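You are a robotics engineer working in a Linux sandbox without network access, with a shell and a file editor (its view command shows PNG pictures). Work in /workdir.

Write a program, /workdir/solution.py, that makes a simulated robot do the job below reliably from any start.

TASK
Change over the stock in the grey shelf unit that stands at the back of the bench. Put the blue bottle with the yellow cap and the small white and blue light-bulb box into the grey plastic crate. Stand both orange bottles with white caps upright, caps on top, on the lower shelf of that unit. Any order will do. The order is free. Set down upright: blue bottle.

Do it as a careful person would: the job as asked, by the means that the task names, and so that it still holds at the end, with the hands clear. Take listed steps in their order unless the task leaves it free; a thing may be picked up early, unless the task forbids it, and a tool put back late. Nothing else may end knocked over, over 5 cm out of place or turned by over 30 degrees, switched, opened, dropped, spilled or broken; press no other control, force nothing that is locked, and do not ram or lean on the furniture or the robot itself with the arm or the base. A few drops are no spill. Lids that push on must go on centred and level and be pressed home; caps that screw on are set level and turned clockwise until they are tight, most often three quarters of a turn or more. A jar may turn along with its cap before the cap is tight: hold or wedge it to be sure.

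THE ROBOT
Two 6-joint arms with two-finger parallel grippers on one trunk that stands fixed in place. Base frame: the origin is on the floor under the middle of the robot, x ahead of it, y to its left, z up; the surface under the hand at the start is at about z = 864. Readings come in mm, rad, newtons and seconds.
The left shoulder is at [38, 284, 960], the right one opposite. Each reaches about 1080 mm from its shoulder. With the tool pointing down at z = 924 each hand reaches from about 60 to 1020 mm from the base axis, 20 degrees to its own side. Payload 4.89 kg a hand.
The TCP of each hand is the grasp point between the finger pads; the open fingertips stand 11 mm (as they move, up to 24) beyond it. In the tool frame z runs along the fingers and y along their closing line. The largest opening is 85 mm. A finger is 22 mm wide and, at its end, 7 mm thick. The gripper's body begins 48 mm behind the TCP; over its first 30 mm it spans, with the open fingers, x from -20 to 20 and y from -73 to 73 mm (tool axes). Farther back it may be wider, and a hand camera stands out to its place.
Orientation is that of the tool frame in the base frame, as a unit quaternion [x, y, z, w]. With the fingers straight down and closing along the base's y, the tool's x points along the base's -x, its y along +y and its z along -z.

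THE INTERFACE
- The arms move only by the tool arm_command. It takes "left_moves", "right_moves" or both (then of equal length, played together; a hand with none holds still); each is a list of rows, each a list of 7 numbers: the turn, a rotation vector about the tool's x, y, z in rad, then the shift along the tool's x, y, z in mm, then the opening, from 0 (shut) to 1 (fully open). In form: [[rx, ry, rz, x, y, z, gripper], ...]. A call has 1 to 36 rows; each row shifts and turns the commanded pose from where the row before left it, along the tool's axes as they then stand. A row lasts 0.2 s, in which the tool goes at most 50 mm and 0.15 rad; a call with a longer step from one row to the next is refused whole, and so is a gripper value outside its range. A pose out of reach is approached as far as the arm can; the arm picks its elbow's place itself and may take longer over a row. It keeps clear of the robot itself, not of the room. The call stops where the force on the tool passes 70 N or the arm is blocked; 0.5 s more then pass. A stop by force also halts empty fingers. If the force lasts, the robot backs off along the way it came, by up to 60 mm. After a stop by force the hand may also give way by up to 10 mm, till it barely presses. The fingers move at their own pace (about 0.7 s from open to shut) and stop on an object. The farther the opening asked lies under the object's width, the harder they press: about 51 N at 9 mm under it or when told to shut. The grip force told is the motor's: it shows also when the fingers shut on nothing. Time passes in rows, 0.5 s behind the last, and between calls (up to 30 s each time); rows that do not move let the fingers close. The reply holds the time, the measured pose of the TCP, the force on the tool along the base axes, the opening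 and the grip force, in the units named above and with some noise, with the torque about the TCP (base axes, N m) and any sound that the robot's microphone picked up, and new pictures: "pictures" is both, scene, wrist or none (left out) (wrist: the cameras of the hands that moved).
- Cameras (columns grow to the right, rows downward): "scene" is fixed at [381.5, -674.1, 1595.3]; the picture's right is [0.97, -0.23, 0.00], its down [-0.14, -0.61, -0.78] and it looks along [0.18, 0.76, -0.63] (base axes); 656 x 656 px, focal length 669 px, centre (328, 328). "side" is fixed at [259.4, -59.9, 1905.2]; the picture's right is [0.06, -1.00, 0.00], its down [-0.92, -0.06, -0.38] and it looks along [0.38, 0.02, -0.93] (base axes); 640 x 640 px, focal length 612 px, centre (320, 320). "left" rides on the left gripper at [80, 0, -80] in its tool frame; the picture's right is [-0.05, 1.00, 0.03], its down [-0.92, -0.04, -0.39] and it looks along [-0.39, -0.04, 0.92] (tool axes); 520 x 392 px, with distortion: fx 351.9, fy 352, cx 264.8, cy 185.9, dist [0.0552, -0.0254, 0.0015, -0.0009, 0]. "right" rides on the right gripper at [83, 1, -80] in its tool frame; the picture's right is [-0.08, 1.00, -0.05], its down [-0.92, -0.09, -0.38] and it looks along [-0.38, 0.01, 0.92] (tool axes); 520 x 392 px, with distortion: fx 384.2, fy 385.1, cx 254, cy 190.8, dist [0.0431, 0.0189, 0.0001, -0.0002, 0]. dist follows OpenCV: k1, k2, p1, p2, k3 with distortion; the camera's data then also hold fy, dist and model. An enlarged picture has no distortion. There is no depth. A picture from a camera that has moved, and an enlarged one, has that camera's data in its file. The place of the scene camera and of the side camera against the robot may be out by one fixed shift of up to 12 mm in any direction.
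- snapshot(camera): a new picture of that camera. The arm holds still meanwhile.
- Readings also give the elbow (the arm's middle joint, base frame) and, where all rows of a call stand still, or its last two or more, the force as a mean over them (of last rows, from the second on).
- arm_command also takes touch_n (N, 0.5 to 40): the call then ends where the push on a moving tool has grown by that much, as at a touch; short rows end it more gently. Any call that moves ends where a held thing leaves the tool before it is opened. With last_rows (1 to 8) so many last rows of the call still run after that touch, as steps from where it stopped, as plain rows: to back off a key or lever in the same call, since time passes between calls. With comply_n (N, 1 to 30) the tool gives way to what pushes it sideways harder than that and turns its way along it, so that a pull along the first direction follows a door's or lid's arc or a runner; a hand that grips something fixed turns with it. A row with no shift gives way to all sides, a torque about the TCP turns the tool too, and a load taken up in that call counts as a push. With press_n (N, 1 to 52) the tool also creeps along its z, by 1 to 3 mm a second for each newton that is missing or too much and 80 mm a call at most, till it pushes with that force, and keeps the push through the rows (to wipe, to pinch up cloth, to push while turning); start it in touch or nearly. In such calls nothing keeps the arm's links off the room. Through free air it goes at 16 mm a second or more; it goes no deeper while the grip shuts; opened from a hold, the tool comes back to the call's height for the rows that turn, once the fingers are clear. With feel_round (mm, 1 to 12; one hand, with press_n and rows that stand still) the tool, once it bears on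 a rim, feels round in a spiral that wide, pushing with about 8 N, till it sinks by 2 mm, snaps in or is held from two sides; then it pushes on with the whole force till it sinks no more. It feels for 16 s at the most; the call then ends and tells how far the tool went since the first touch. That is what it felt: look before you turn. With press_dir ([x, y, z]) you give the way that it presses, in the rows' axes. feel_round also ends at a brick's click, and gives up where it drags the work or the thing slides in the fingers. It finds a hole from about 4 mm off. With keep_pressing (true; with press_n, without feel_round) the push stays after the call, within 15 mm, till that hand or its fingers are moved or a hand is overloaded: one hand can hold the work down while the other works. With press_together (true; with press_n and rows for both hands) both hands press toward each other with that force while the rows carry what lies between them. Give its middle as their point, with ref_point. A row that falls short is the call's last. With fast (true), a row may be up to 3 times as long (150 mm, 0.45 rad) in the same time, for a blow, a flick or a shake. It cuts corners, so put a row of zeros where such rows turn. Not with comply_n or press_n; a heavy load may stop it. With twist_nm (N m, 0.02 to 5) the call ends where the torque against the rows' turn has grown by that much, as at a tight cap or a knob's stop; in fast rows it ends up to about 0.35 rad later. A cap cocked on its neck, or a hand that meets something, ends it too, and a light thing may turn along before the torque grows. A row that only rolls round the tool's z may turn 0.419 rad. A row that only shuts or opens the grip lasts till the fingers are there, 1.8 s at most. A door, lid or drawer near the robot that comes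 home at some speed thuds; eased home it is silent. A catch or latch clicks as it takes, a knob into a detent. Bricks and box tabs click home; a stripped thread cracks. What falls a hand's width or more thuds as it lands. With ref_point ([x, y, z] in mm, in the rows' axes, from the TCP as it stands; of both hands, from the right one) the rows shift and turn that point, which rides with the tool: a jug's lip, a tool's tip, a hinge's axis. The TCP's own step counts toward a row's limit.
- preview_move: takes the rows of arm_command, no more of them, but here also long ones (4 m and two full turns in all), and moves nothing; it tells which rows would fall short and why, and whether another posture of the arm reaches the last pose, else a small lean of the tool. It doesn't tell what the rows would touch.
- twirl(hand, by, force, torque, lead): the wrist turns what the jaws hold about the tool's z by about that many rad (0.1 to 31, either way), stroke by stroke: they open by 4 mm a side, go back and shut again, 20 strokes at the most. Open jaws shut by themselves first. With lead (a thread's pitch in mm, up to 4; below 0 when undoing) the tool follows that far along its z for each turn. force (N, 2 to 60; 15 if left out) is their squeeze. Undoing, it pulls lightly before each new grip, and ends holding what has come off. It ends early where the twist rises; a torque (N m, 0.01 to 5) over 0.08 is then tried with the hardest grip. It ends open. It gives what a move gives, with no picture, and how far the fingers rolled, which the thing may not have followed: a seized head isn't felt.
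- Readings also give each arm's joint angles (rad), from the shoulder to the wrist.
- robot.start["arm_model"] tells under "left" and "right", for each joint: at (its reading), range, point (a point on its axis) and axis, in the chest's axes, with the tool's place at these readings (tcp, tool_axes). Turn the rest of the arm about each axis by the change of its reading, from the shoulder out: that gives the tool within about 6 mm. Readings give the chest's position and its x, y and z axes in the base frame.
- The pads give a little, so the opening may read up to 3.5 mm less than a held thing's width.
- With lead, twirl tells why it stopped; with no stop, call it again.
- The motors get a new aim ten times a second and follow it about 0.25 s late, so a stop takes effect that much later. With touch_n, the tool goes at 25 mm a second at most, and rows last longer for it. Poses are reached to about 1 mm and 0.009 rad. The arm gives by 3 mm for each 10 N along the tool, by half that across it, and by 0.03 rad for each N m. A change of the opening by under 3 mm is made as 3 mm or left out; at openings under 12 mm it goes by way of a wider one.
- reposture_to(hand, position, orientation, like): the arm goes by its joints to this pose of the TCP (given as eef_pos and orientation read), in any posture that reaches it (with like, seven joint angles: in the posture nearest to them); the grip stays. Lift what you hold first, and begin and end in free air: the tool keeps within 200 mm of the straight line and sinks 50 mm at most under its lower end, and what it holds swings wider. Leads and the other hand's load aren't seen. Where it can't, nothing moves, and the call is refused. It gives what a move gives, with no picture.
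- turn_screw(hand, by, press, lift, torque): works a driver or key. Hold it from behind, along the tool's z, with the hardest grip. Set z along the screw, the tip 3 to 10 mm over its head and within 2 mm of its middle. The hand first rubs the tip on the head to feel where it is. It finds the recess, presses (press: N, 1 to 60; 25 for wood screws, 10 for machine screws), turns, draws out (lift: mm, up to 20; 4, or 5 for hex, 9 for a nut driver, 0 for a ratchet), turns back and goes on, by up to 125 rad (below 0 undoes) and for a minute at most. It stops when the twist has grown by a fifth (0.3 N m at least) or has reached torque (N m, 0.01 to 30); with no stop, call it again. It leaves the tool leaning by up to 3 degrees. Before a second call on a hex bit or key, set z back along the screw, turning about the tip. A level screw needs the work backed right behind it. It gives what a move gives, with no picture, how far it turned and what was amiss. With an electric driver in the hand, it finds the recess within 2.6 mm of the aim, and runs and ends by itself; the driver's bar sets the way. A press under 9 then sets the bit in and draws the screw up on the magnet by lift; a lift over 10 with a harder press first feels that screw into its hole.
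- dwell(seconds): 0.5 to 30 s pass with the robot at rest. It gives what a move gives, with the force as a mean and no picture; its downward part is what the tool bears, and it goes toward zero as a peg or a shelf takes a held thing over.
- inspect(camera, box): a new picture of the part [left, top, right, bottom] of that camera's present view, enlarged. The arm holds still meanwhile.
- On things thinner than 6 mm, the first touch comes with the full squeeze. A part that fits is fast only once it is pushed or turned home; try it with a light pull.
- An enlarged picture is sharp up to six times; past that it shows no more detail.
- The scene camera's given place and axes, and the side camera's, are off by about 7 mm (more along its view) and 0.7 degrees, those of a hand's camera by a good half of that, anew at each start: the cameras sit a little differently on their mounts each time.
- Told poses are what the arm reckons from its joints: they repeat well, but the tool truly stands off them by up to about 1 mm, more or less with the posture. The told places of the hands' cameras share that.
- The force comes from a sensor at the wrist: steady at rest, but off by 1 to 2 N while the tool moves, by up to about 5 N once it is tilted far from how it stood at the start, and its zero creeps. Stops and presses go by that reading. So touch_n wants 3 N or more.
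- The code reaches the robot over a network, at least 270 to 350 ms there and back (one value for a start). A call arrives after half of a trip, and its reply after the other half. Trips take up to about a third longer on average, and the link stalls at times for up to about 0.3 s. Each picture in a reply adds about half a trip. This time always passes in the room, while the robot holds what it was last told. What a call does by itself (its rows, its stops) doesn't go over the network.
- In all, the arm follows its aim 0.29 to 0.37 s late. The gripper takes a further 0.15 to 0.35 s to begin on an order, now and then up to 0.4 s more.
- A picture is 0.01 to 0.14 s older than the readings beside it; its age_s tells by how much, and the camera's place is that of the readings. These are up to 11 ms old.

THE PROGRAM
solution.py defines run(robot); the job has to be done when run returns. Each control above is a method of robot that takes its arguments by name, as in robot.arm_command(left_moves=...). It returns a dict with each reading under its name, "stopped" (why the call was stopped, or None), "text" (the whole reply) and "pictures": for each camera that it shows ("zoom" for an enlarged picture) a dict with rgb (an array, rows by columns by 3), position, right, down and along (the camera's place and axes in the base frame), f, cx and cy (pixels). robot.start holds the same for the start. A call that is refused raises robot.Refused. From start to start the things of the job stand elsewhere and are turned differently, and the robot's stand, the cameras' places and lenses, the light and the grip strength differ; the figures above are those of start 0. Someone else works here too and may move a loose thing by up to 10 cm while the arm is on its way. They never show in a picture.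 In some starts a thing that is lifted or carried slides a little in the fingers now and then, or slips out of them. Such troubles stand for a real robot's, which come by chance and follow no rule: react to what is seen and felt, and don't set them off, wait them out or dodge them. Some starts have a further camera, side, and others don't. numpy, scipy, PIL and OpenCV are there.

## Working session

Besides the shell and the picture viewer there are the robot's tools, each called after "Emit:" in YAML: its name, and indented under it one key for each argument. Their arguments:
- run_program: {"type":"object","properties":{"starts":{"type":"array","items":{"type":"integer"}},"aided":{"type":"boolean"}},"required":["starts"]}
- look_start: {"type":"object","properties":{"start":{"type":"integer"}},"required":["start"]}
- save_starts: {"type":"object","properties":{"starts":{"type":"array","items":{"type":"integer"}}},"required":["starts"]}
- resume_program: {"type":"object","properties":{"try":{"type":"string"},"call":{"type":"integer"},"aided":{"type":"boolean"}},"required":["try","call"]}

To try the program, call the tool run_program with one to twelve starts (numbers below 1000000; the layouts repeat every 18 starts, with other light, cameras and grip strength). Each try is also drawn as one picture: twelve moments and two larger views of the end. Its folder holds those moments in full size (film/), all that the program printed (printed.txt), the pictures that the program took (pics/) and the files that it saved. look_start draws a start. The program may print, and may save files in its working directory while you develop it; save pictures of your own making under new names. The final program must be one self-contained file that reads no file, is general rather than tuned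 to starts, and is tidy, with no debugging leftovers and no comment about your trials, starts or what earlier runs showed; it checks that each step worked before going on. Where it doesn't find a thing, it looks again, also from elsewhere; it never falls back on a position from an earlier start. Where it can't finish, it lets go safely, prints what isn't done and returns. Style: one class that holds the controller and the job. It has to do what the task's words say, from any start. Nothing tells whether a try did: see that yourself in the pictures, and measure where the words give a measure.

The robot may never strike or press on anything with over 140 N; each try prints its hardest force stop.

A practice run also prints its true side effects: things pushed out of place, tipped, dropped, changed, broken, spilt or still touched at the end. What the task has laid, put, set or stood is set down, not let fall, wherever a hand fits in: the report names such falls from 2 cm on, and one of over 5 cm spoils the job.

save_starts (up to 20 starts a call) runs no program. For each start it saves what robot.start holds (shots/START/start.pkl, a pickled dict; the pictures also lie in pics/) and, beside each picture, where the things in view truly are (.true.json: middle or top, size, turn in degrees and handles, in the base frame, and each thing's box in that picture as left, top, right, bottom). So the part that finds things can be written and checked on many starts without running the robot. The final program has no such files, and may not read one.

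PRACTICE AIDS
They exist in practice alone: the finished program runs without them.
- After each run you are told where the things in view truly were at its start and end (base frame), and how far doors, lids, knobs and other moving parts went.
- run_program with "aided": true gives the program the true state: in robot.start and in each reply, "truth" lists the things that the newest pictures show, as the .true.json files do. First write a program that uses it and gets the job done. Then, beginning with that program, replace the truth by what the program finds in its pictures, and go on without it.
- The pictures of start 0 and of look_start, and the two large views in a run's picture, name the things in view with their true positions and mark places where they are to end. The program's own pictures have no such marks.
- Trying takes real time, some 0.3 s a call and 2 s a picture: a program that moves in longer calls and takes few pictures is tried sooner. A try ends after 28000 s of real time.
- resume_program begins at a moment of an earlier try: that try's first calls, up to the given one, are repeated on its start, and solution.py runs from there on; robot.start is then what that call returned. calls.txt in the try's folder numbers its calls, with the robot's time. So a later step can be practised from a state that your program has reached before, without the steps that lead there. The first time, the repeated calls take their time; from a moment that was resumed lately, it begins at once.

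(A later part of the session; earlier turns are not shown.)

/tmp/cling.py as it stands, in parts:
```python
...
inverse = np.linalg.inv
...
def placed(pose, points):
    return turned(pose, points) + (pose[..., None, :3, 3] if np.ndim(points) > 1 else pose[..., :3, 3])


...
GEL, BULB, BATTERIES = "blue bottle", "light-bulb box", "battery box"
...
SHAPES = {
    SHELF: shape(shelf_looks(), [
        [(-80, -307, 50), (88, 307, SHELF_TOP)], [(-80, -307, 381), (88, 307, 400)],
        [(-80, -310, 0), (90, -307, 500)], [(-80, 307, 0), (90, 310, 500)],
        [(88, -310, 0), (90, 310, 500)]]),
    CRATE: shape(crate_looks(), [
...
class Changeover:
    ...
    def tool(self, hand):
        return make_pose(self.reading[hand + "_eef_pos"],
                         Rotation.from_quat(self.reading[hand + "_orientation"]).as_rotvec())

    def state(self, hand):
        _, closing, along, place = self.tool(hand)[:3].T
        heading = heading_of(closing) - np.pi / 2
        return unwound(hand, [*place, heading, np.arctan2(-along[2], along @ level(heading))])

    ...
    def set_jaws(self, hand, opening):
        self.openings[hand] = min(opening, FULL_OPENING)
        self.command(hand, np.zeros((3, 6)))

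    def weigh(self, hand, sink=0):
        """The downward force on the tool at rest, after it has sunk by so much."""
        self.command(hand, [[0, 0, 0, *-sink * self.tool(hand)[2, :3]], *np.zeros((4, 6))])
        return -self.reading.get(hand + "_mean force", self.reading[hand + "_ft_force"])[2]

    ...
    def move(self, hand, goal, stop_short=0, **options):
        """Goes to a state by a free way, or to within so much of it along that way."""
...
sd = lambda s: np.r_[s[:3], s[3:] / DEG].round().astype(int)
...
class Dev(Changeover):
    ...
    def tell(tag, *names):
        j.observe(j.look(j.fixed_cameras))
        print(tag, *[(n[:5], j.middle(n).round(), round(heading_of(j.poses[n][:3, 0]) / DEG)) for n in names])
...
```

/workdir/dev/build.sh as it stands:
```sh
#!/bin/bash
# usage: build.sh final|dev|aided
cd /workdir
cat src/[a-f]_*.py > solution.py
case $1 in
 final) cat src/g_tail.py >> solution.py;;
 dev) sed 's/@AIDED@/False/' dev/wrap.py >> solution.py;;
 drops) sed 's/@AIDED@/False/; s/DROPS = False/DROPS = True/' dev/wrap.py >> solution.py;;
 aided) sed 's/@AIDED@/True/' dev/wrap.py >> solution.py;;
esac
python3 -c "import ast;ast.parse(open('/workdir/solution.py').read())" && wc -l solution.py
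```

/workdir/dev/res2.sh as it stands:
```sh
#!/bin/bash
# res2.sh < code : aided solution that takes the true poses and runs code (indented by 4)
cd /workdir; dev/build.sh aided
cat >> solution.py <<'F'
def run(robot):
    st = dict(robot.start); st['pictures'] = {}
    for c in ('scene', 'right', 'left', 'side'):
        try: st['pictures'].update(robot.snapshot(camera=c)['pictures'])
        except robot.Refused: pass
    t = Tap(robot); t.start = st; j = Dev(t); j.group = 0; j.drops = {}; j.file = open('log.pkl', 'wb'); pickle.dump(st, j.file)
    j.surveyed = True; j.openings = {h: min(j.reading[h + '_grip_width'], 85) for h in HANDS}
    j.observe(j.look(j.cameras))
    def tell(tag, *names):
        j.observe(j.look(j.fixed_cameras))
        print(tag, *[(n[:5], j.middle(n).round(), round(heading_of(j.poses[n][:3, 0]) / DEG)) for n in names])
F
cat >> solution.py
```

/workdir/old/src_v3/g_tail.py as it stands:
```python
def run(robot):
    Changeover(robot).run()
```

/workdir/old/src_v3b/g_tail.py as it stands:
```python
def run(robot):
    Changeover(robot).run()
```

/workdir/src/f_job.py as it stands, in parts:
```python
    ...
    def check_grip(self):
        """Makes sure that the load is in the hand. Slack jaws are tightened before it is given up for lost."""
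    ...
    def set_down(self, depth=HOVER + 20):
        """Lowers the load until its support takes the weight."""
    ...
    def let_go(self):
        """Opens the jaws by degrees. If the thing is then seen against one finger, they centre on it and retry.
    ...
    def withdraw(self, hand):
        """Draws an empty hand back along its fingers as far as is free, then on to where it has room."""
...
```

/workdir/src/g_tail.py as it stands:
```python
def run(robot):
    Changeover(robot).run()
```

```bash
cd /workdir && sed -n 255,300p runs/041_start5054/calls.txt | cut -c1-170; ls runs | tail -18; for r in 050 051 052 053; do ls runs/${r}_*; done 2>/dev/null | head -30
```

```text
255 497.3 s arm_command
256 497.7 s inspect
257 498.5 s inspect
258 499.1 s inspect
259 499.7 s inspect
260 502.3 s arm_command
261 505.0 s arm_command
262 507.0 s arm_command
263 509.0 s arm_command
264 511.2 s arm_command
265 511.5 s inspect
266 512.1 s inspect
267 512.8 s inspect
268 516.0 s arm_command
269 518.0 s arm_command
270 520.2 s arm_command
271 520.6 s inspect
272 521.2 s inspect
273 521.8 s inspect
274 525.0 s arm_command
275 527.0 s arm_command
276 529.2 s arm_command
277 529.6 s inspect
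278 530.2 s inspect
279 530.8 s inspect
280 533.9 s arm_command
281 536.3 s arm_command
282 536.7 s inspect
283 537.3 s inspect
284 537.9 s inspect
285 548.5 s arm_command
286 548.9 s inspect
287 549.5 s inspect
288 550.2 s inspect
289 550.8 s inspect
290 562.6 s arm_command
291 562.9 s inspect
292 567.6 s arm_command
293 568.0 s inspect
294 573.8 s arm_command
295 592.6 s arm_command
296 592.9 s inspect
297 596.6 s arm_command
298 597.0 s inspect
299 600.4 s arm_command
300 600.8 s inspect
040_start928
040_start929
041_start5054
041_start5082
042_start5054
043_start5054
044_start5054
045_start5054
046_start5054
047_start5054
048_start5054
049_start5054
050_start5054
051_start5054
052_start5054
053_start5054
054_start5054
055_start5054
calls.txt
film
film.png
log.pkl
pics
printed.txt
solution.py
calls.txt
film
film.png
log.pkl
pics
printed.txt
solution.py
calls.txt
film
film.png
log.pkl
pics
printed.txt
solution.py
calls.txt
film
film.png
log.pkl
pics
printed.txt
solution.py
```

```bash
cd /workdir && dev/res2.sh <<'E'
    j.openings['left'] = 51.5
    for i in range(3):
        g = SimpleNamespace(name=BULB, hand='left', hold=SHAPES[BULB].holds[4], opening=85, grip=inverse(j.tool('left')) @ j.poses[BULB])
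        j.load = g; print('width', j.reading['left_grip_width'], sd(j.state('left')))
        j.let_go(); tell('after', BULB)
        if i < 2:
            aside = placed(inverse(j.tool('left')) @ j.poses[BULB], g.hold.point)[1]
            j.move('left', j.state('left') + np.r_[aside * j.tool('left')[:3, 1], 0, 0])
            j.set_jaws('left', 66); j.set_jaws('left', 54.5); j.load = g; j.check_grip(); j.weigh('left', -12); j.set_down()
    j.withdraw('left'); tell('end', BULB)
E
```

```text
1507 solution.py
```

Emit:
resume_program:
  try: "041_start5054"
  call: 262
  aided: true

```text
start 5054: the program ran to its end; ended at 575 s after 53 calls; force stops 0; side effects: bath cleaner was dropped, not set down; picture: runs/056_start5054/film.png
truly, at the start (base frame, mm): bathroom cleaner bottle middle [446.0, 175.0, 898.0], turned 172.0 degrees; lower display shelf top [967.0, 122.0, 934.0], turned -90.0 degrees; boxed bulb middle [968.0, -110.0, 991.0], turned -138.0 degrees; tote top [498.0, 168.0, 876.0], turned -98.0 degrees; toilet gel bottle middle [955.0, 122.0, 1028.0], turned 3.0 degrees; bathroom cleaner bottle middle [645.0, -144.0, 977.0], turned 151.0 degrees; bathroom cleaner cap middle [645.0, -144.0, 1078.0], turned 151.0 degrees; bathroom cleaner cap middle [432.0, 75.0, 898.0], turned 172.0 degrees; grey tote middle [498.0, 168.0, 919.0], turned -98.0 degrees; battery box middle [484.0, -268.0, 884.0], turned -90.0 degrees
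truly, at the end (base frame, mm): bathroom cleaner bottle middle [452.0, 199.0, 898.0], turned 152.0 degrees; lower display shelf top [967.0, 122.0, 934.0], turned -90.0 degrees; boxed bulb middle [568.0, 205.0, 933.0]; tote top [497.0, 168.0, 876.0], turned -98.0 degrees; toilet gel bottle middle [553.0, 58.0, 970.0], turned -57.0 degrees; bathroom cleaner bottle middle [942.0, 103.0, 1047.0], turned 150.0 degrees; toilet gel cap middle [553.0, 58.0, 1071.0], turned -57.0 degrees; grey tote middle [497.0, 168.0, 919.0], turned -98.0 degrees; bathroom cleaner cap middle [403.0, 110.0, 898.0], turned 152.0 degrees; bathroom cleaner cap middle [942.0, 103.0, 1148.0], turned 150.0 degrees; left bench drawer middle [470.0, 46.0, 744.0], slid to 0.0 (shut 0.0, open 330.0)
truly, parts that move: print key slides from 0 (shut) to 2 (open) mm: -0 at the start, -0 to -0 on the way, -0 at the end; clear key slides from 0 (shut) to 2 (open) mm: -0 at the start, -0 to -0 on the way, -0 at the end; labeller roll lid turns from 0 (shut) to 105 (open) degrees: -0 at the start, -0 to -0 on the way, -0 at the end; left bench drawer slides from 0 (shut) to 330 (open) mm: 0 at the start, 0 to 0 on the way, 0 at the end; order carton front flap turns from -90 (shut) to 60 (open) degrees: 6 at the start, 6 to 6 on the way, 6 at the end
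   g1 missing {'battery box'}
width 48.6 [571 184 970   0 106]
   g2 #9 moved light-b [ 0.  19.   5.5] tilt 0.0 yaw -3
   #10 STOP stopped in row 9 (left hand): the force on the tool changed by as much as was asked; the commanded pose now lies on the row's line, as far along as th
   let go #4+12 aside 2.0 {'battery box'}
after ('light', array([569., 205., 933.]), -3)
width 55.7 [570 205 959   0 106]
after ('light', array([569., 205., 933.]), -3)
width 55.7 [571 205 959   0 106]
after ('light', array([568., 205., 933.]), -2)
end ('light', array([568., 205., 933.]), -2)
```

```bash
cd /workdir && dev/build.sh final && awk 'length>120' solution.py | wc -l && python3 -m pyflakes solution.py 2>&1 | head; grep -n -i -E "truth|pickle|open\(|start [0-9]" solution.py
```

```text
1391 solution.py
0
python3.13: No module named pyflakes
```

Emit:
run_program:
  starts: [930,931,932,933,934,935,936,937,938,939,940,941]

```text
start 930: the program ran to its end; ended at 437 s after 252 calls; force stops 0; side effects: none; picture: runs/057_start930/film.png
truly, at the start (base frame, mm): bathroom cleaner bottle middle [451.0, 716.0, 899.0], turned -73.0 degrees; lower display shelf top [643.0, 992.0, 934.0], turned -43.0 degrees; boxed bulb middle [765.0, 866.0, 992.0], turned 180.0 degrees; tote top [436.0, 766.0, 876.0], turned 17.0 degrees; toilet gel bottle middle [704.0, 1017.0, 1028.0], turned -57.0 degrees; bathroom cleaner bottle middle [603.0, 402.0, 977.0], turned -40.0 degrees; bathroom cleaner cap middle [603.0, 402.0, 1079.0], turned -40.0 degrees
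truly, at the end (base frame, mm): bathroom cleaner bottle middle [511.0, 1082.0, 1047.0], turned -46.0 degrees; lower display shelf top [643.0, 992.0, 934.0], turned -43.0 degrees; boxed bulb middle [506.0, 789.0, 934.0]; tote top [436.0, 766.0, 876.0], turned 17.0 degrees; toilet gel bottle middle [328.0, 770.0, 970.0], turned -103.0 degrees; bathroom cleaner bottle middle [801.0, 840.0, 1047.0], turned 19.0 degrees; toilet gel cap middle [328.0, 770.0, 1071.0], turned -102.0 degrees; bathroom cleaner cap middle [511.0, 1082.0, 1149.0], turned -42.0 degrees
truly, parts that move: print key slides from 0 (shut) to 2 (open) mm: -0 at the start, -0 to -0 on the way, -0 at the end; left bench drawer slides from 0 (shut) to 330 (open) mm: 0 at the start, 0 to 0 on the way, 0 at the end; clear key slides from 0 (shut) to 2 (open) mm: -0 at the start, -0 to -0 on the way, -0 at the end; labeller roll lid turns from 0 (shut) to 105 (open) degrees: -0 at the start, -0 to -0 on the way, -0 at the end
The stock is changed over.

start 931: the program ran to its end; ended at 567 s after 309 calls; force stops 0; side effects: none; picture: runs/057_start931/film.png
truly, at the start (base frame, mm): bathroom cleaner bottle middle [513.0, 71.0, 895.0], turned 126.0 degrees; lower display shelf top [968.0, 95.0, 930.0], turned -88.0 degrees; boxed bulb middle [967.0, 13.0, 987.0], turned 79.0 degrees; tote top [543.0, 29.0, 872.0], turned -144.0 degrees; toilet gel bottle middle [919.0, 172.0, 1024.0], turned 7.0 degrees; bathroom cleaner bottle middle [641.0, -397.0, 973.0], turned 94.0 degrees; bathroom cleaner cap middle [431.0, 11.0, 895.0], turned 126.0 degrees; grey tote middle [543.0, 29.0, 915.0], turned -144.0 degrees; bathroom cleaner cap middle [641.0, -397.0, 1074.0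], turned 94.0 degrees
truly, at the end (base frame, mm): bathroom cleaner bottle middle [939.0, 212.0, 1043.0], turned -111.0 degrees; lower display shelf top [968.0, 95.0, 930.0], turned -88.0 degrees; boxed bulb middle [506.0, -85.0, 929.0]; tote top [540.0, 27.0, 872.0], turned -143.0 degrees; toilet gel bottle middle [620.0, 45.0, 966.0], turned -116.0 degrees; bathroom cleaner bottle middle [953.0, -146.0, 1043.0], turned -32.0 degrees; battery box middle [510.0, -480.0, 880.0], turned -88.0 degrees; hand soap box middle [725.0, 840.0, 1345.0], turned -85.0 degrees; clear key middle [822.0, -416.0, 962.0], slid to -0.0 (shut 0.0, open 2.0)
truly, parts that move: print key slides from 0 (shut) to 2 (open) mm: -0 at the start, -0 to -0 on the way, -0 at the end; clear key slides from 0 (shut) to 2 (open) mm: -0 at the start, -0 to -0 on the way, -0 at the end; labeller roll lid turns from 0 (shut) to 105 (open) degrees: -0 at the start, -0 to -0 on the way, -0 at the end; left bench drawer slides from 0 (shut) to 330 (open) mm: 0 at the start, 0 to 0 on the way, 0 at the end
carry: stopped in row 6 (left hand): the held thing left the tool; the commanded pose is now the measured one
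carry: the blue bottle is not in the hand
pick: the light-bulb box is not where it was
The stock is changed over.

start 932: the program ran to its end; ended at 501 s after 260 calls; force stops 0; side effects: none; picture: runs/057_start932/film.png
truly, at the start (base frame, mm): bathroom cleaner bottle middle [446.0, 175.0, 898.0], turned 172.0 degrees; lower display shelf top [967.0, 123.0, 934.0], turned -90.0 degrees; boxed bulb middle [968.0, -109.0, 991.0], turned -138.0 degrees; tote top [498.0, 168.0, 876.0], turned -98.0 degrees; toilet gel bottle middle [955.0, 122.0, 1028.0], turned 3.0 degrees; bathroom cleaner bottle middle [645.0, -144.0, 977.0], turned 151.0 degrees; bathroom cleaner cap middle [645.0, -144.0, 1078.0], turned 151.0 degrees; battery box middle [484.0, -268.0, 884.0], turned -90.0 degrees; grey tote middle [498.0, 168.0, 919.0], turned -98.0 degrees; print key middle [797.0, -326.0, 966.0], slid to -0.0 (shut 0.0, open 2.0); bathroom cleaner cap middle [432.0, 75.0, 898.0], turned 172.0 degrees; clear key middle [797.0, -381.0, 966.0], slid to -0.0 (shut 0.0, open 2.0)
truly, at the end (base frame, mm): bathroom cleaner bottle middle [944.0, 302.0, 1047.0], turned -109.0 degrees; lower display shelf top [967.0, 123.0, 934.0], turned -90.0 degrees; boxed bulb middle [487.0, 93.0, 933.0]; tote top [498.0, 168.0, 876.0], turned -98.0 degrees; toilet gel bottle middle [546.0, 263.0, 970.0], turned -11.0 degrees; bathroom cleaner bottle middle [961.0, -37.0, 1047.0], turned 135.0 degrees; kitchen scale middle [680.0, -735.0, 873.0], turned -90.0 degrees; clear key middle [797.0, -381.0, 966.0], slid to -0.0 (shut 0.0, open 2.0)
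truly, parts that move: print key slides from 0 (shut) to 2 (open) mm: -0 at the start, -0 to -0 on the way, -0 at the end; clear key slides from 0 (shut) to 2 (open) mm: -0 at the start, -0 to -0 on the way, -0 at the end; kitchen scale tare button slides from 0 (shut) to 2 (open) mm: -0 at the start, -0 to -0 on the way, -0 at the end; labeller roll lid turns from 0 (shut) to 105 (open) degrees: -0 at the start, -0 to -0 on the way, -0 at the end; left bench drawer slides from 0 (shut) to 330 (open) mm: 0 at the start, 0 to 0 on the way, 0 at the end; order carton front flap turns from -90 (shut) to 60 (open) degrees: 6 at the start, 6 to 6 on the way, 6 at the end
The stock is changed over.

start 933: the program ran to its end; ended at 502 s after 275 calls; force stops 0; side effects: none; picture: runs/057_start933/film.png
truly, at the start (base frame, mm): bathroom cleaner bottle middle [594.0, 69.0, 898.0], turned -136.0 degrees; boxed bulb middle [930.0, -27.0, 991.0], turned -52.0 degrees; tote top [632.0, 105.0, 876.0], turned -46.0 degrees; toilet gel bottle middle [936.0, 165.0, 1028.0], turned 126.0 degrees; bathroom cleaner bottle middle [481.0, -286.0, 977.0], turned -169.0 degrees; bathroom cleaner cap middle [481.0, -286.0, 1078.0], turned -169.0 degrees; battery box middle [587.0, -421.0, 884.0], turned -96.0 degrees; bathroom cleaner cap middle [665.0, -5.0, 898.0], turned -136.0 degrees
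truly, at the end (base frame, mm): bathroom cleaner bottle middle [898.0, -243.0, 1047.0], turned -118.0 degrees; lower display shelf top [950.0, -27.0, 934.0], turned -96.0 degrees; boxed bulb middle [683.0, 50.0, 933.0]; tote top [632.0, 105.0, 876.0], turned -46.0 degrees; toilet gel bottle middle [537.0, 151.0, 970.0], turned 51.0 degrees; bathroom cleaner bottle middle [935.0, 56.0, 1047.0], turned -153.0 degrees
truly, parts that move: kitchen scale tare button slides from 0 (shut) to 2 (open) mm: -0 at the start, -0 to -0 on the way, -0 at the end; print key slides from 0 (shut) to 2 (open) mm: -0 at the start, -0 to -0 on the way, -0 at the end; clear key slides from 0 (shut) to 2 (open) mm: -0 at the start, -0 to -0 on the way, -0 at the end; labeller roll lid turns from 0 (shut) to 105 (open) degrees: -0 at the start, -0 to -0 on the way, -0 at the end; left bench drawer slides from 0 (shut) to 330 (open) mm: 0 at the start, 0 to 0 on the way, 0 at the end
pick: the light-bulb box is not where it was
The stock is changed over.

start 934: the program ran to its end; ended at 479 s after 260 calls; force stops 0; side effects: none; picture: runs/057_start934/film.png
truly, at the start (base frame, mm): bathroom cleaner bottle middle [465.0, 316.0, 889.0], turned 60.0 degrees; lower display shelf top [851.0, 225.0, 924.0], turned -87.0 degrees; boxed bulb middle [896.0, 90.0, 982.0], turned -101.0 degrees; tote top [439.0, 271.0, 866.0], turned 150.0 degrees; toilet gel bottle middle [855.0, 226.0, 1018.0], turned 145.0 degrees; bathroom cleaner bottle middle [533.0, -411.0, 967.0], turned -137.0 degrees; bathroom cleaner cap middle [377.0, 367.0, 889.0], turned 60.0 degrees; grey tote middle [439.0, 271.0, 909.0], turned 150.0 degrees; bathroom cleaner cap middle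 [533.0, -411.0, 1069.0], turned -137.0 degrees; toilet gel cap middle [855.0, 226.0, 1119.0], turned 145.0 degrees
truly, at the end (base frame, mm): bathroom cleaner bottle middle [815.0, 444.0, 1037.0], turned -70.0 degrees; lower display shelf top [851.0, 225.0, 924.0], turned -87.0 degrees; boxed bulb middle [504.0, 235.0, 924.0]; tote top [439.0, 271.0, 866.0], turned 150.0 degrees; toilet gel bottle middle [370.0, 350.0, 960.0], turned 67.0 degrees; bathroom cleaner bottle middle [856.0, 26.0, 1037.0], turned -93.0 degrees; kitchen scale middle [617.0, -649.0, 863.0], turned -87.0 degrees; toilet gel cap middle [370.0, 350.0, 1061.0], turned 67.0 degrees; battery box middle [405.0, -428.0, 874.0], turned -87.0 degrees; clear key middle [712.0, -288.0, 956.0], slid to -0.0 (shut 0.0, open 2.0)
truly, parts that move: print key slides from 0 (shut) to 2 (open) mm: -0 at the start, -0 to -0 on the way, -0 at the end; clear key slides from 0 (shut) to 2 (open) mm: -0 at the start, -0 to -0 on the way, -0 at the end; labeller roll lid turns from 0 (shut) to 105 (open) degrees: -0 at the start, -0 to -0 on the way, -0 at the end; left bench drawer slides from 0 (shut) to 330 (open) mm: 0 at the start, 0 to 0 on the way, 0 at the end
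The stock is changed over.

start 935: the program did not end by itself; ended at 69 s after 31 calls; force stops 0; side effects: none; picture: runs/057_start935/film.png
truly, at the start (base frame, mm): bathroom cleaner bottle middle [527.0, -36.0, 899.0], turned -65.0 degrees; lower display shelf top [946.0, 47.0, 935.0], turned -90.0 degrees; boxed bulb middle [904.0, -2.0, 992.0], turned -117.0 degrees; tote top [506.0, 12.0, 877.0], turned 25.0 degrees; toilet gel bottle middle [928.0, 174.0, 1029.0], turned -143.0 degrees; bathroom cleaner bottle middle [464.0, -276.0, 978.0], turned -99.0 degrees; bathroom cleaner cap middle [464.0, -276.0, 1079.0], turned -99.0 degrees; battery box middle [417.0, -387.0, 885.0], turned -90.0 degrees; grey tote middle [506.0, 12.0, 920.0], turned 25.0 degrees; bathroom cleaner cap middle [620.0, 7.0, 899.0], turned -65.0 degrees; print key middle [783.0, -404.0, 966.0], slid to -0.0 (shut 0.0, open 2.0); clear key middle [784.0, -459.0, 966.0], slid to -0.0 (shut 0.0, open 2.0)
truly, at the end (base frame, mm): bathroom cleaner bottle middle [527.0, -36.0, 899.0], turned -65.0 degrees; lower display shelf top [946.0, 47.0, 935.0], turned -90.0 degrees; boxed bulb middle [904.0, -2.0, 992.0], turned -117.0 degrees; tote top [506.0, 12.0, 877.0], turned 25.0 degrees; toilet gel bottle middle [928.0, 174.0, 1029.0], turned -143.0 degrees; bathroom cleaner bottle middle [464.0, -276.0, 978.0], turned -99.0 degrees; bathroom cleaner cap middle [464.0, -276.0, 1079.0], turned -99.0 degrees; clear key middle [784.0, -459.0, 966.0], slid to -0.0 (shut 0.0, open 2.0); hand soap box middle [726.0, 799.0, 1350.0], turned -87.0 degrees; print key middle [783.0, -404.0, 966.0], slid to -0.0 (shut 0.0, open 2.0); battery box middle [417.0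, -387.0, 885.0], turned -90.0 degrees; price labeller middle [833.0, -494.0, 972.0], turned -90.0 degrees; kitchen scale middle [672.0, -815.0, 874.0], turned -90.0 degrees
truly, parts that move: print key slides from 0 (shut) to 2 (open) mm: -0 at the start, -0 to -0 on the way, -0 at the end; clear key slides from 0 (shut) to 2 (open) mm: -0 at the start, -0 to -0 on the way, -0 at the end; labeller roll lid turns from 0 (shut) to 105 (open) degrees: -0 at the start, -0 to -0 on the way, -0 at the end

start 936: the program ran to its end; ended at 465 s after 254 calls; force stops 0; side effects: none; picture: runs/057_start936/film.png
truly, at the start (base frame, mm): bathroom cleaner bottle middle [502.0, 36.0, 899.0], turned -74.0 degrees; lower display shelf top [864.0, 125.0, 934.0], turned -87.0 degrees; boxed bulb middle [843.0, -43.0, 992.0], turned -17.0 degrees; tote top [487.0, 86.0, 876.0], turned 16.0 degrees; toilet gel bottle middle [886.0, 128.0, 1028.0], turned 151.0 degrees; bathroom cleaner bottle middle [479.0, -321.0, 977.0], turned -89.0 degrees; bathroom cleaner cap middle [479.0, -321.0, 1079.0], turned -89.0 degrees; print key middle [718.0, -332.0, 966.0], slid to -0.0 (shut 0.0, open 2.0); clear key middle [721.0, -387.0, 966.0], slid to -0.0 (shut 0.0, open 2.0); bathroom cleaner cap middle [599.0, 64.0, 899.0], turned -74.0 degrees; battery box middle [362.0, -328.0, 884.0], turned -87.0 degrees; grey tote middle [487.0, 86.0, 919.0], turned 16.0 degrees; labeller roll lid middle [806.0, -358.0, 970.0], turned to -0.0 degrees (shut 0.0, open 105.0); toilet gel cap middle [886.0, 128.0, 1129.0], turned 151.0 degrees; price labeller middle [771.0, -420.0, 972.0], turned -87.0 degrees
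truly, at the end (base frame, mm): bathroom cleaner bottle middle [828.0, 325.0, 1047.0], turned -103.0 degrees; lower display shelf top [864.0, 125.0, 934.0], turned -87.0 degrees; boxed bulb middle [570.0, 73.0, 934.0]; tote top [487.0, 86.0, 876.0], turned 16.0 degrees; toilet gel bottle middle [383.0, 91.0, 970.0], turned 121.0 degrees; bathroom cleaner bottle middle [860.0, 64.0, 1047.0], turned -150.0 degrees; hand soap box middle [615.0, 868.0, 1349.0], turned -84.0 degrees; white basket middle [652.0, 934.0, 1359.0], turned -88.0 degrees
truly, parts that move: print key slides from 0 (shut) to 2 (open) mm: -0 at the start, -0 to -0 on the way, -0 at the end; clear key slides from 0 (shut) to 2 (open) mm: -0 at the start, -0 to -0 on the way, -0 at the end; labeller roll lid turns from 0 (shut) to 105 (open) degrees: -0 at the start, -0 to -0 on the way, -0 at the end; left bench drawer slides from 0 (shut) to 330 (open) mm: 0 at the start, 0 to 0 on the way, 0 at the end
The stock is changed over.

start 937: the program ran to its end; ended at 467 s after 256 calls; force stops 0; side effects: none; picture: runs/057_start937/film.png
truly, at the start (base frame, mm): bathroom cleaner bottle middle [509.0, 246.0, 889.0], turned -128.0 degrees; lower display shelf top [973.0, 130.0, 925.0], turned -86.0 degrees; boxed bulb middle [938.0, 21.0, 982.0], turned 108.0 degrees; tote top [535.0, 252.0, 867.0], turned -50.0 degrees; toilet gel bottle middle [958.0, 130.0, 1019.0], turned -18.0 degrees; bathroom cleaner bottle middle [594.0, 25.0, 968.0], turned 24.0 degrees; bathroom cleaner cap middle [594.0, 25.0, 1069.0], turned 24.0 degrees; battery box middle [517.0, -225.0, 875.0], turned -86.0 degrees; grey tote middle [535.0, 252.0, 910.0], turned -50.0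 degrees; bathroom cleaner cap middle [588.0, 183.0, 889.0], turned -128.0 degrees; print key middle [840.0, -331.0, 956.0], slid to -0.0 (shut 0.0, open 2.0); clear key middle [844.0, -386.0, 956.0], slid to -0.0 (shut 0.0, open 2.0)
truly, at the end (base frame, mm): bathroom cleaner bottle middle [954.0, 330.0, 1038.0], turned -94.0 degrees; lower display shelf top [973.0, 130.0, 925.0], turned -86.0 degrees; boxed bulb middle [594.0, 234.0, 924.0]; tote top [534.0, 254.0, 867.0], turned -50.0 degrees; toilet gel bottle middle [470.0, 328.0, 961.0], turned 26.0 degrees; bathroom cleaner bottle middle [977.0, 10.0, 1038.0], turned 9.0 degrees; toilet gel cap middle [470.0, 328.0, 1062.0], turned 26.0 degrees; hand soap box middle [740.0, 861.0, 1340.0], turned -134.0 degrees
truly, parts that move: print key slides from 0 (shut) to 2 (open) mm: -0 at the start, -0 to -0 on the way, -0 at the end; clear key slides from 0 (shut) to 2 (open) mm: -0 at the start, -0 to -0 on the way, -0 at the end; labeller roll lid turns from 0 (shut) to 105 (open) degrees: -0 at the start, -0 to -0 on the way, -0 at the end; left bench drawer slides from 0 (shut) to 330 (open) mm: 0 at the start, 0 to 0 on the way, 0 at the end; order carton front flap turns from -90 (shut) to 60 (open) degrees: 6 at the start, 6 to 6 on the way, 6 at the end
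The stock is changed over.

start 938: the program ran to its end; ended at 501 s after 254 calls; force stops 0; side effects: none; picture: runs/057_start938/film.png
truly, at the start (base frame, mm): bathroom cleaner bottle middle [635.0, -30.0, 896.0], turned -62.0 degrees; lower display shelf top [939.0, 34.0, 932.0], turned -92.0 degrees; boxed bulb middle [905.0, -59.0, 989.0], turned -125.0 degrees; tote top [610.0, 16.0, 874.0], turned 28.0 degrees; toilet gel bottle middle [1004.0, 225.0, 1026.0], turned 90.0 degrees; bathroom cleaner bottle middle [337.0, -9.0, 975.0], turned 2.0 degrees; bathroom cleaner cap middle [337.0, -9.0, 1076.0], turned 2.0 degrees; battery box middle [447.0, -269.0, 882.0], turned -92.0 degrees; print key middle [756.0, -409.0, 963.0], slid to -0.0 (shut 0.0, open 2.0); grey tote middle [610.0, 16.0, 917.0], turned 28.0 degrees; clear key middle [754.0, -464.0, 963.0], slid to -0.0 (shut 0.0, open 2.0); bathroom cleaner cap middle [724.0, 18.0, 896.0], turned -62.0 degrees
truly, at the end (base frame, mm): bathroom cleaner bottle middle [912.0, -5.0, 1045.0], turned -100.0 degrees; lower display shelf top [939.0, 34.0, 932.0], turned -92.0 degrees; boxed bulb middle [668.0, 121.0, 931.0]; tote top [610.0, 16.0, 874.0], turned 28.0 degrees; toilet gel bottle middle [561.0, -52.0, 968.0], turned 45.0 degrees; bathroom cleaner bottle middle [906.0, -205.0, 1045.0], turned -27.0 degrees; clear key middle [754.0, -464.0, 963.0], slid to -0.0 (shut 0.0, open 2.0); print key middle [756.0, -409.0, 963.0], slid to -0.0 (shut 0.0, open 2.0); price labeller middle [801.0, -501.0, 969.0], turned -92.0 degrees; labeller roll lid middle [841.0, -442.0, 967.0], turned to -0.0 degrees (shut 0.0, open 105.0); kitchen scale middle [577.0, -859.0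, 871.0], turned -102.0 degrees
truly, parts that move: print key slides from 0 (shut) to 2 (open) mm: -0 at the start, -0 to -0 on the way, -0 at the end; clear key slides from 0 (shut) to 2 (open) mm: -0 at the start, -0 to -0 on the way, -0 at the end; labeller roll lid turns from 0 (shut) to 105 (open) degrees: -0 at the start, -0 to -0 on the way, -0 at the end
The stock is changed over.

start 939: the program ran to its end; ended at 456 s after 259 calls; force stops 0; side effects: none; picture: runs/057_start939/film.png
truly, at the start (base frame, mm): bathroom cleaner bottle middle [642.0, 39.0, 888.0], turned -79.0 degrees; lower display shelf top [926.0, -39.0, 924.0], turned -93.0 degrees; boxed bulb middle [967.0, -26.0, 981.0], turned -81.0 degrees; tote top [631.0, 90.0, 865.0], turned 11.0 degrees; toilet gel bottle middle [889.0, 197.0, 1017.0], turned 131.0 degrees; bathroom cleaner bottle middle [405.0, -485.0, 966.0], turned 49.0 degrees; bathroom cleaner cap middle [405.0, -485.0, 1068.0], turned 49.0 degrees; grey tote middle [631.0, 90.0, 908.0], turned 11.0 degrees; toilet gel cap middle [889.0, 197.0, 1118.0], turned 131.0 degrees; battery box middle [511.0, -450.0, 873.0], turned -93.0 degrees; bathroom cleaner cap middle [741.0, 59.0, 888.0], turned -79.0 degrees; print key middle [739.0, -480.0, 955.0], slid to -0.0 (shut 0.0, open 2.0)
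truly, at the end (base frame, mm): bathroom cleaner bottle middle [892.0, -221.0, 1036.0], turned -102.0 degrees; lower display shelf top [926.0, -39.0, 924.0], turned -93.0 degrees; boxed bulb middle [702.0, 106.0, 923.0]; tote top [631.0, 90.0, 866.0], turned 11.0 degrees; toilet gel bottle middle [539.0, 37.0, 959.0], turned 101.0 degrees; bathroom cleaner bottle middle [922.0, -20.0, 1036.0], turned 27.0 degrees; clear key middle [737.0, -535.0, 955.0], slid to -0.0 (shut 0.0, open 2.0); print key middle [739.0, -480.0, 955.0], slid to -0.0 (shut 0.0, open 2.0); battery box middle [511.0, -450.0, 873.0], turned -93.0 degrees; price labeller middle [784.0, -573.0, 961.0], turned -93.0 degrees; labeller roll lid middle [825.0, -514.0, 959.0], turned to -0.0 degrees (shut 0.0, open 105.0)
truly, parts that move: print key slides from 0 (shut) to 2 (open) mm: -0 at the start, -0 to -0 on the way, -0 at the end; clear key slides from 0 (shut) to 2 (open) mm: -0 at the start, -0 to -0 on the way, -0 at the end; labeller roll lid turns from 0 (shut) to 105 (open) degrees: -0 at the start, -0 to -0 on the way, -0 at the end; left bench drawer slides from 0 (shut) to 330 (open) mm: 0 at the start, 0 to 0 on the way, 0 at the end; order carton left flap turns from -90 (shut) to 60 (open) degrees: 7 at the start, 7 to 7 on the way, 7 at the end; order carton front flap turns from -90 (shut) to 60 (open) degrees: 6 at the start, 6 to 6 on the way, 6 at the end; right bench drawer slides from 0 (shut) to 330 (open) mm: 0 at the start, 0 to 0 on the way, 0 at the end
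The stock is changed over.

start 940: the program ran to its end; ended at 434 s after 248 calls; force stops 0; side effects: none; picture: runs/057_start940/film.png
truly, at the start (base frame, mm): bathroom cleaner bottle middle [615.0, 238.0, 900.0], turned -69.0 degrees; lower display shelf top [907.0, 240.0, 936.0], turned -84.0 degrees; boxed bulb middle [918.0, 129.0, 993.0], turned -129.0 degrees; tote top [597.0, 287.0, 878.0], turned 21.0 degrees; toilet gel bottle middle [878.0, 479.0, 1030.0], turned -167.0 degrees; bathroom cleaner bottle middle [517.0, -222.0, 979.0], turned -115.0 degrees; bathroom cleaner cap middle [517.0, -222.0, 1080.0], turned -115.0 degrees; battery box middle [431.0, -245.0, 886.0], turned -84.0 degrees; grey tote middle [597.0, 287.0, 921.0], turned 21.0 degrees; bathroom cleaner cap middle [710.0, 274.0, 900.0], turned -69.0 degrees
truly, at the end (base frame, mm): bathroom cleaner bottle middle [870.0, 303.0, 1049.0], turned -90.0 degrees; lower display shelf top [907.0, 240.0, 936.0], turned -84.0 degrees; boxed bulb middle [665.0, 315.0, 935.0]; tote top [597.0, 287.0, 878.0], turned 21.0 degrees; toilet gel bottle middle [516.0, 221.0, 972.0], turned 150.0 degrees; bathroom cleaner bottle middle [922.0, 60.0, 1049.0], turned 179.0 degrees; toilet gel cap middle [516.0, 221.0, 1073.0], turned 150.0 degrees; kitchen scale middle [722.0, -646.0, 875.0], turned -84.0 degrees
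truly, parts that move: kitchen scale tare button slides from 0 (shut) to 2 (open) mm: -0 at the start, -0 to -0 on the way, -0 at the end; print key slides from 0 (shut) to 2 (open) mm: -0 at the start, -0 to -0 on the way, -0 at the end; clear key slides from 0 (shut) to 2 (open) mm: -0 at the start, -0 to -0 on the way, -0 at the end; labeller roll lid turns from 0 (shut) to 105 (open) degrees: -0 at the start, -0 to -0 on the way, -0 at the end
The stock is changed over.

start 941: the program ran to its end; ended at 464 s after 256 calls; force stops 0; side effects: none; picture: runs/057_start941/film.png
truly, at the start (base frame, mm): bathroom cleaner bottle middle [506.0, 184.0, 903.0], turned 55.0 degrees; boxed bulb middle [887.0, 118.0, 995.0], turned -62.0 degrees; tote top [476.0, 142.0, 880.0], turned 145.0 degrees; toilet gel bottle middle [946.0, 274.0, 1032.0], turned 177.0 degrees; bathroom cleaner bottle middle [342.0, -541.0, 981.0], turned -121.0 degrees; bathroom cleaner cap middle [342.0, -541.0, 1082.0], turned -121.0 degrees; print key middle [753.0, -332.0, 970.0], slid to -0.0 (shut 0.0, open 2.0); clear key middle [755.0, -387.0, 970.0], slid to -0.0 (shut 0.0, open 2.0); battery box middle [444.0, -504.0, 888.0], turned -88.0 degrees; labeller roll lid middle [841.0, -360.0, 974.0], turned to -0.0 degrees (shut 0.0, open 105.0); bathroom cleaner cap middle [422.0, 242.0, 903.0], turned 55.0 degrees; grey tote middle [476.0, 142.0, 923.0], turned 145.0 degrees; price labeller middle [804.0, -421.0, 975.0], turned -88.0 degrees
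truly, at the end (base frame, mm): bathroom cleaner bottle middle [883.0, -103.0, 1051.0], turned -107.0 degrees; lower display shelf top [907.0, 122.0, 938.0], turned -88.0 degrees; boxed bulb middle [556.0, 126.0, 937.0]; tote top [476.0, 142.0, 880.0], turned 145.0 degrees; toilet gel bottle middle [374.0, 171.0, 974.0], turned 57.0 degrees; bathroom cleaner bottle middle [902.0, 100.0, 1051.0], turned -152.0 degrees; battery box middle [444.0, -504.0, 888.0], turned -88.0 degrees; clear key middle [755.0, -387.0, 970.0], slid to -0.0 (shut 0.0, open 2.0); kitchen scale middle [650.0, -745.0, 877.0], turned -88.0 degrees; toilet gel cap middle [374.0, 171.0, 1075.0], turned 57.0 degrees; hand soap box middle [686.0, 871.0, 1353.0], turned -122.0 degrees; price labeller middle [804.0, -421.0, 975.0], turned -88.0 degrees; print key middle [753.0, -332.0, 970.0], slid to -0.0 (shut 0.0, open 2.0)
truly, parts that move: print key slides from 0 (shut) to 2 (open) mm: -0 at the start, -0 to -0 on the way, -0 at the end; clear key slides from 0 (shut) to 2 (open) mm: -0 at the start, -0 to -0 on the way, -0 at the end; labeller roll lid turns from 0 (shut) to 105 (open) degrees: -0 at the start, -0 to -0 on the way, -0 at the end; kitchen scale tare button slides from 0 (shut) to 2 (open) mm: -0 at the start, -0 to -0 on the way, -0 at the end; left bench drawer slides from 0 (shut) to 330 (open) mm: 0 at the start, 0 to 0 on the way, 0 at the end; right bench drawer slides from 0 (shut) to 330 (open) mm: 0 at the start, 0 to 0 on the way, 0 at the end
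The stock is changed over.
```

```bash
cd /workdir && ls -la --time-style=full-iso runs/057_start935 runs/057_start935/pics | head -70; cat runs/057_start935/printed.txt; cat runs/057_start935/calls.txt; for s in 930 931 932 933 934 935 936 937 938 939 940 941; do echo $s $(stat -c %y runs/057_start$s/solution.py | cut -c12-19) $(ls -t runs/057_start$s/pics | tail -1 | xargs -I{} stat -c %y runs/057_start$s/pics/{} | cut -c12-19) $(ls -t runs/057_start$s/pics | head -1 | xargs -I{} stat -c %y runs/057_start$s/pics/{} | cut -c12-19) $(stat -c %y runs/057_start$s/film.png | cut -c12-19); done; free -m
```

```text
runs/057_start935:
total 1216
drwxr-xr-x   4 agent agent    4096 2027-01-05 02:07:59.364897650 +0000 .
drwxr-xr-x 181 agent agent    4096 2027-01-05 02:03:28.864886241 +0000 ..
-rw-r--r--   1 agent agent     608 1970-01-01 00:00:00.000000000 +0000 calls.txt
drwxr-xr-x   2 agent agent    4096 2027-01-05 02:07:58.900897631 +0000 film
-rw-r--r--   1 agent agent 1145702 1970-01-01 00:00:00.000000000 +0000 film.png
drwxr-xr-x   2 agent agent    4096 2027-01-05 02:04:52.717191628 +0000 pics
-rw-r--r--   1 agent agent       0 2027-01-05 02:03:29.184353600 +0000 printed.txt
-rw-r--r--   1 agent agent   75090 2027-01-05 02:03:28.869372855 +0000 solution.py

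runs/057_start935/pics:
total 8000
drwxr-xr-x 2 agent agent   4096 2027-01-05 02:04:52.717191628 +0000 .
drwxr-xr-x 4 agent agent   4096 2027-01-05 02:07:59.364897650 +0000 ..
-rw-r--r-- 1 agent agent    276 1970-01-01 00:00:00.000000000 +0000 000_left.json
-rw-r--r-- 1 agent agent 325705 1970-01-01 00:00:00.000000000 +0000 000_left.png
-rw-r--r-- 1 agent agent    277 1970-01-01 00:00:00.000000000 +0000 000_right.json
-rw-r--r-- 1 agent agent 312740 1970-01-01 00:00:00.000000000 +0000 000_right.png
-rw-r--r-- 1 agent agent    194 1970-01-01 00:00:00.000000000 +0000 000_scene.json
-rw-r--r-- 1 agent agent 638955 1970-01-01 00:00:00.000000000 +0000 000_scene.png
-rw-r--r-- 1 agent agent    194 1970-01-01 00:00:00.000000000 +0000 000_side.json
-rw-r--r-- 1 agent agent 562775 1970-01-01 00:00:00.000000000 +0000 000_side.png
-rw-r--r-- 1 agent agent    193 1970-01-01 00:00:00.000000000 +0000 004_zoom.json
-rw-r--r-- 1 agent agent 643039 1970-01-01 00:00:00.000000000 +0000 004_zoom.png
-rw-r--r-- 1 agent agent    197 1970-01-01 00:00:00.000000000 +0000 005_zoom.json
-rw-r--r-- 1 agent agent 345188 1970-01-01 00:00:00.000000000 +0000 005_zoom.png
-rw-r--r-- 1 agent agent    197 1970-01-01 00:00:00.000000000 +0000 007_zoom.json
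-rw-r--r-- 1 agent agent 325425 1970-01-01 00:00:00.000000000 +0000 007_zoom.png
-rw-r--r-- 1 agent agent    195 1970-01-01 00:00:00.000000000 +0000 008_zoom.json
-rw-r--r-- 1 agent agent 554851 1970-01-01 00:00:00.000000000 +0000 008_zoom.png
-rw-r--r-- 1 agent agent    198 1970-01-01 00:00:00.000000000 +0000 012_zoom.json
-rw-r--r-- 1 agent agent 324537 1970-01-01 00:00:00.000000000 +0000 012_zoom.png
-rw-r--r-- 1 agent agent    198 1970-01-01 00:00:00.000000000 +0000 015_zoom.json
-rw-r--r-- 1 agent agent 332179 1970-01-01 00:00:00.000000000 +0000 015_zoom.png
-rw-r--r-- 1 agent agent    195 1970-01-01 00:00:00.000000000 +0000 017_zoom.json
-rw-r--r-- 1 agent agent 329111 1970-01-01 00:00:00.000000000 +0000 017_zoom.png
-rw-r--r-- 1 agent agent    194 1970-01-01 00:00:00.000000000 +0000 020_zoom.json
-rw-r--r-- 1 agent agent 298297 1970-01-01 00:00:00.000000000 +0000 020_zoom.png
-rw-r--r-- 1 agent agent    196 1970-01-01 00:00:00.000000000 +0000 022_zoom.json
-rw-r--r-- 1 agent agent 296392 1970-01-01 00:00:00.000000000 +0000 022_zoom.png
-rw-r--r-- 1 agent agent    197 1970-01-01 00:00:00.000000000 +0000 026_zoom.json
-rw-r--r-- 1 agent agent 319496 1970-01-01 00:00:00.000000000 +0000 026_zoom.png
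-rw-r--r-- 1 agent agent    196 1970-01-01 00:00:00.000000000 +0000 029_zoom.json
-rw-r--r-- 1 agent agent 329759 1970-01-01 00:00:00.000000000 +0000 029_zoom.png
-rw-r--r-- 1 agent agent    200 1970-01-01 00:00:00.000000000 +0000 031_zoom.json
-rw-r--r-- 1 agent agent 312667 1970-01-01 00:00:00.000000000 +0000 031_zoom.png
-rw-r--r-- 1 agent agent    196 1970-01-01 00:00:00.000000000 +0000 034_zoom.json
-rw-r--r-- 1 agent agent 301081 1970-01-01 00:00:00.000000000 +0000 034_zoom.png
-rw-r--r-- 1 agent agent    195 1970-01-01 00:00:00.000000000 +0000 036_zoom.json
-rw-r--r-- 1 agent agent 308053 1970-01-01 00:00:00.000000000 +0000 036_zoom.png
-rw-r--r-- 1 agent agent    194 1970-01-01 00:00:00.000000000 +0000 039_zoom.json
-rw-r--r-- 1 agent agent 642153 1970-01-01 00:00:00.000000000 +0000 039_zoom.png
-rw-r--r-- 1 agent agent    195 1970-01-01 00:00:00.000000000 +0000 040_zoom.json
-rw-r--r-- 1 agent agent 553787 1970-01-01 00:00:00.000000000 +0000 040_zoom.png
1 5.6 s arm_command
2 10.1 s arm_command
3 10.4 s inspect
4 11.0 s inspect
5 11.6 s inspect
6 12.1 s inspect
7 18.5 s arm_command
8 22.4 s arm_command
9 22.7 s inspect
10 26.2 s arm_command
11 26.5 s inspect
12 29.8 s arm_command
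13 30.1 s inspect
14 34.0 s arm_command
15 34.3 s inspect
16 36.9 s arm_command
17 37.2 s inspect
18 41.5 s arm_command
19 45.2 s arm_command
20 45.5 s inspect
21 49.5 s arm_command
22 49.8 s inspect
23 54.0 s arm_command
24 54.2 s inspect
25 58.8 s arm_command
26 59.1 s inspect
27 61.6 s arm_command
28 61.9 s inspect
29 67.3 s arm_command
30 67.7 s inspect
31 68.2 s inspect
930 02:01:31 00:00:00 00:00:00 00:00:00
931 02:03:26 00:00:00 00:00:00 00:00:00
932 02:02:31 00:00:00 00:00:00 00:00:00
933 02:02:39 00:00:00 00:00:00 00:00:00
934 02:01:30 00:00:00 00:00:00 00:00:00
935 02:03:28 00:00:00 00:00:00 00:00:00
936 02:02:33 00:00:00 00:00:00 00:00:00
937 02:03:25 00:00:00 00:00:00 00:00:00
938 02:01:27 00:00:00 00:00:00 00:00:00
939 02:03:23 00:00:00 00:00:00 00:00:00
940 02:02:35 00:00:00 00:00:00 00:00:00
941 02:01:30 00:00:00 00:00:00 00:00:00
               total        used        free      shared  buff/cache   available
Mem:            3984         311        3738          13         116        3672
Swap:              0           0           0
```

View /workdir/runs/057_start935/film.png

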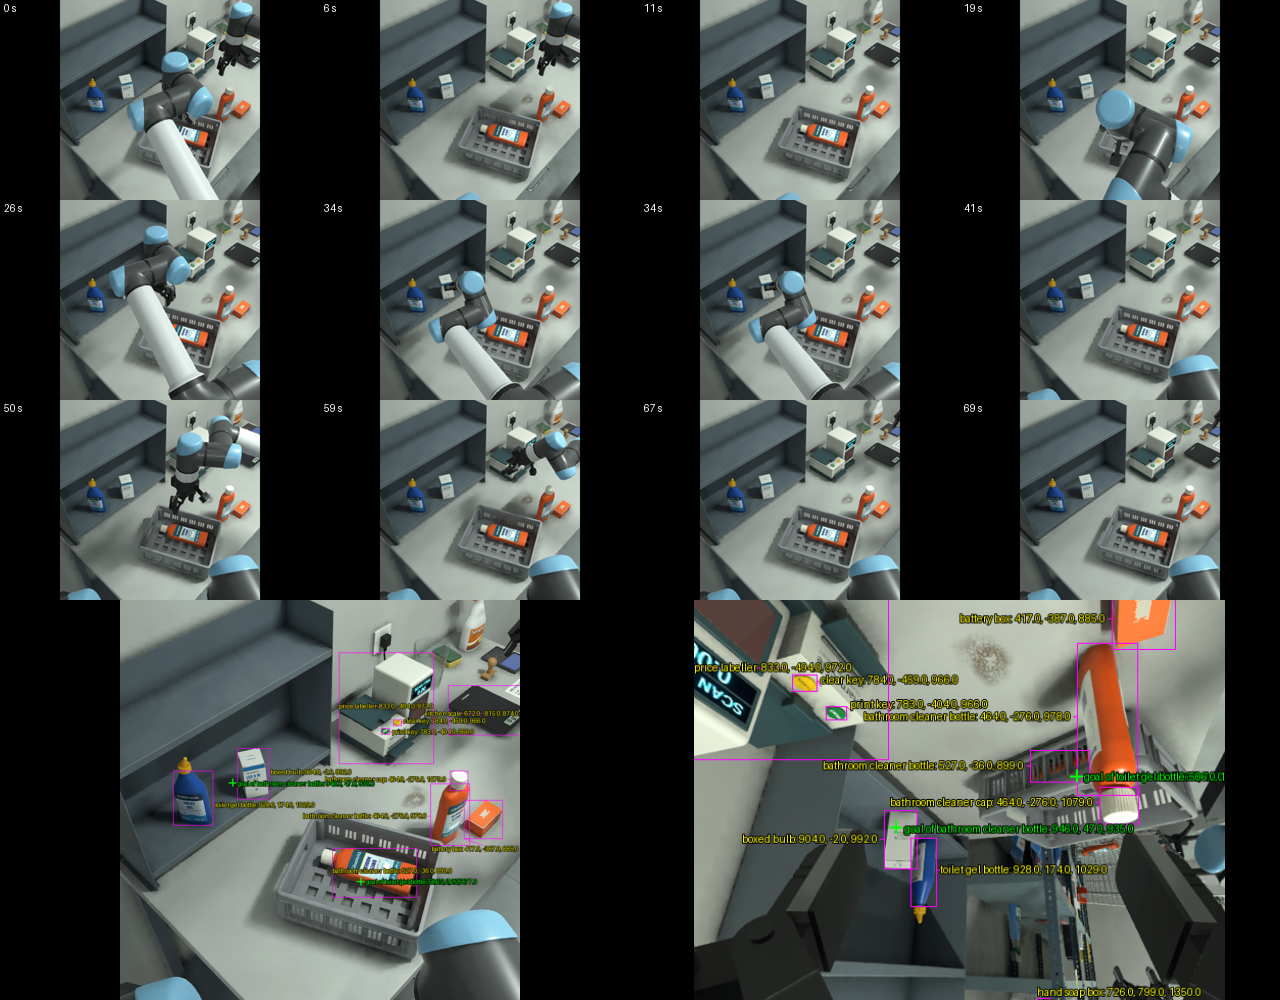

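Emit:
save_starts:
  starts: [935]

```text
shots/935: start.pkl, pics/000_scene.true.json, pics/000_right.true.json, pics/000_left.true.json, pics/000_side.true.json
```

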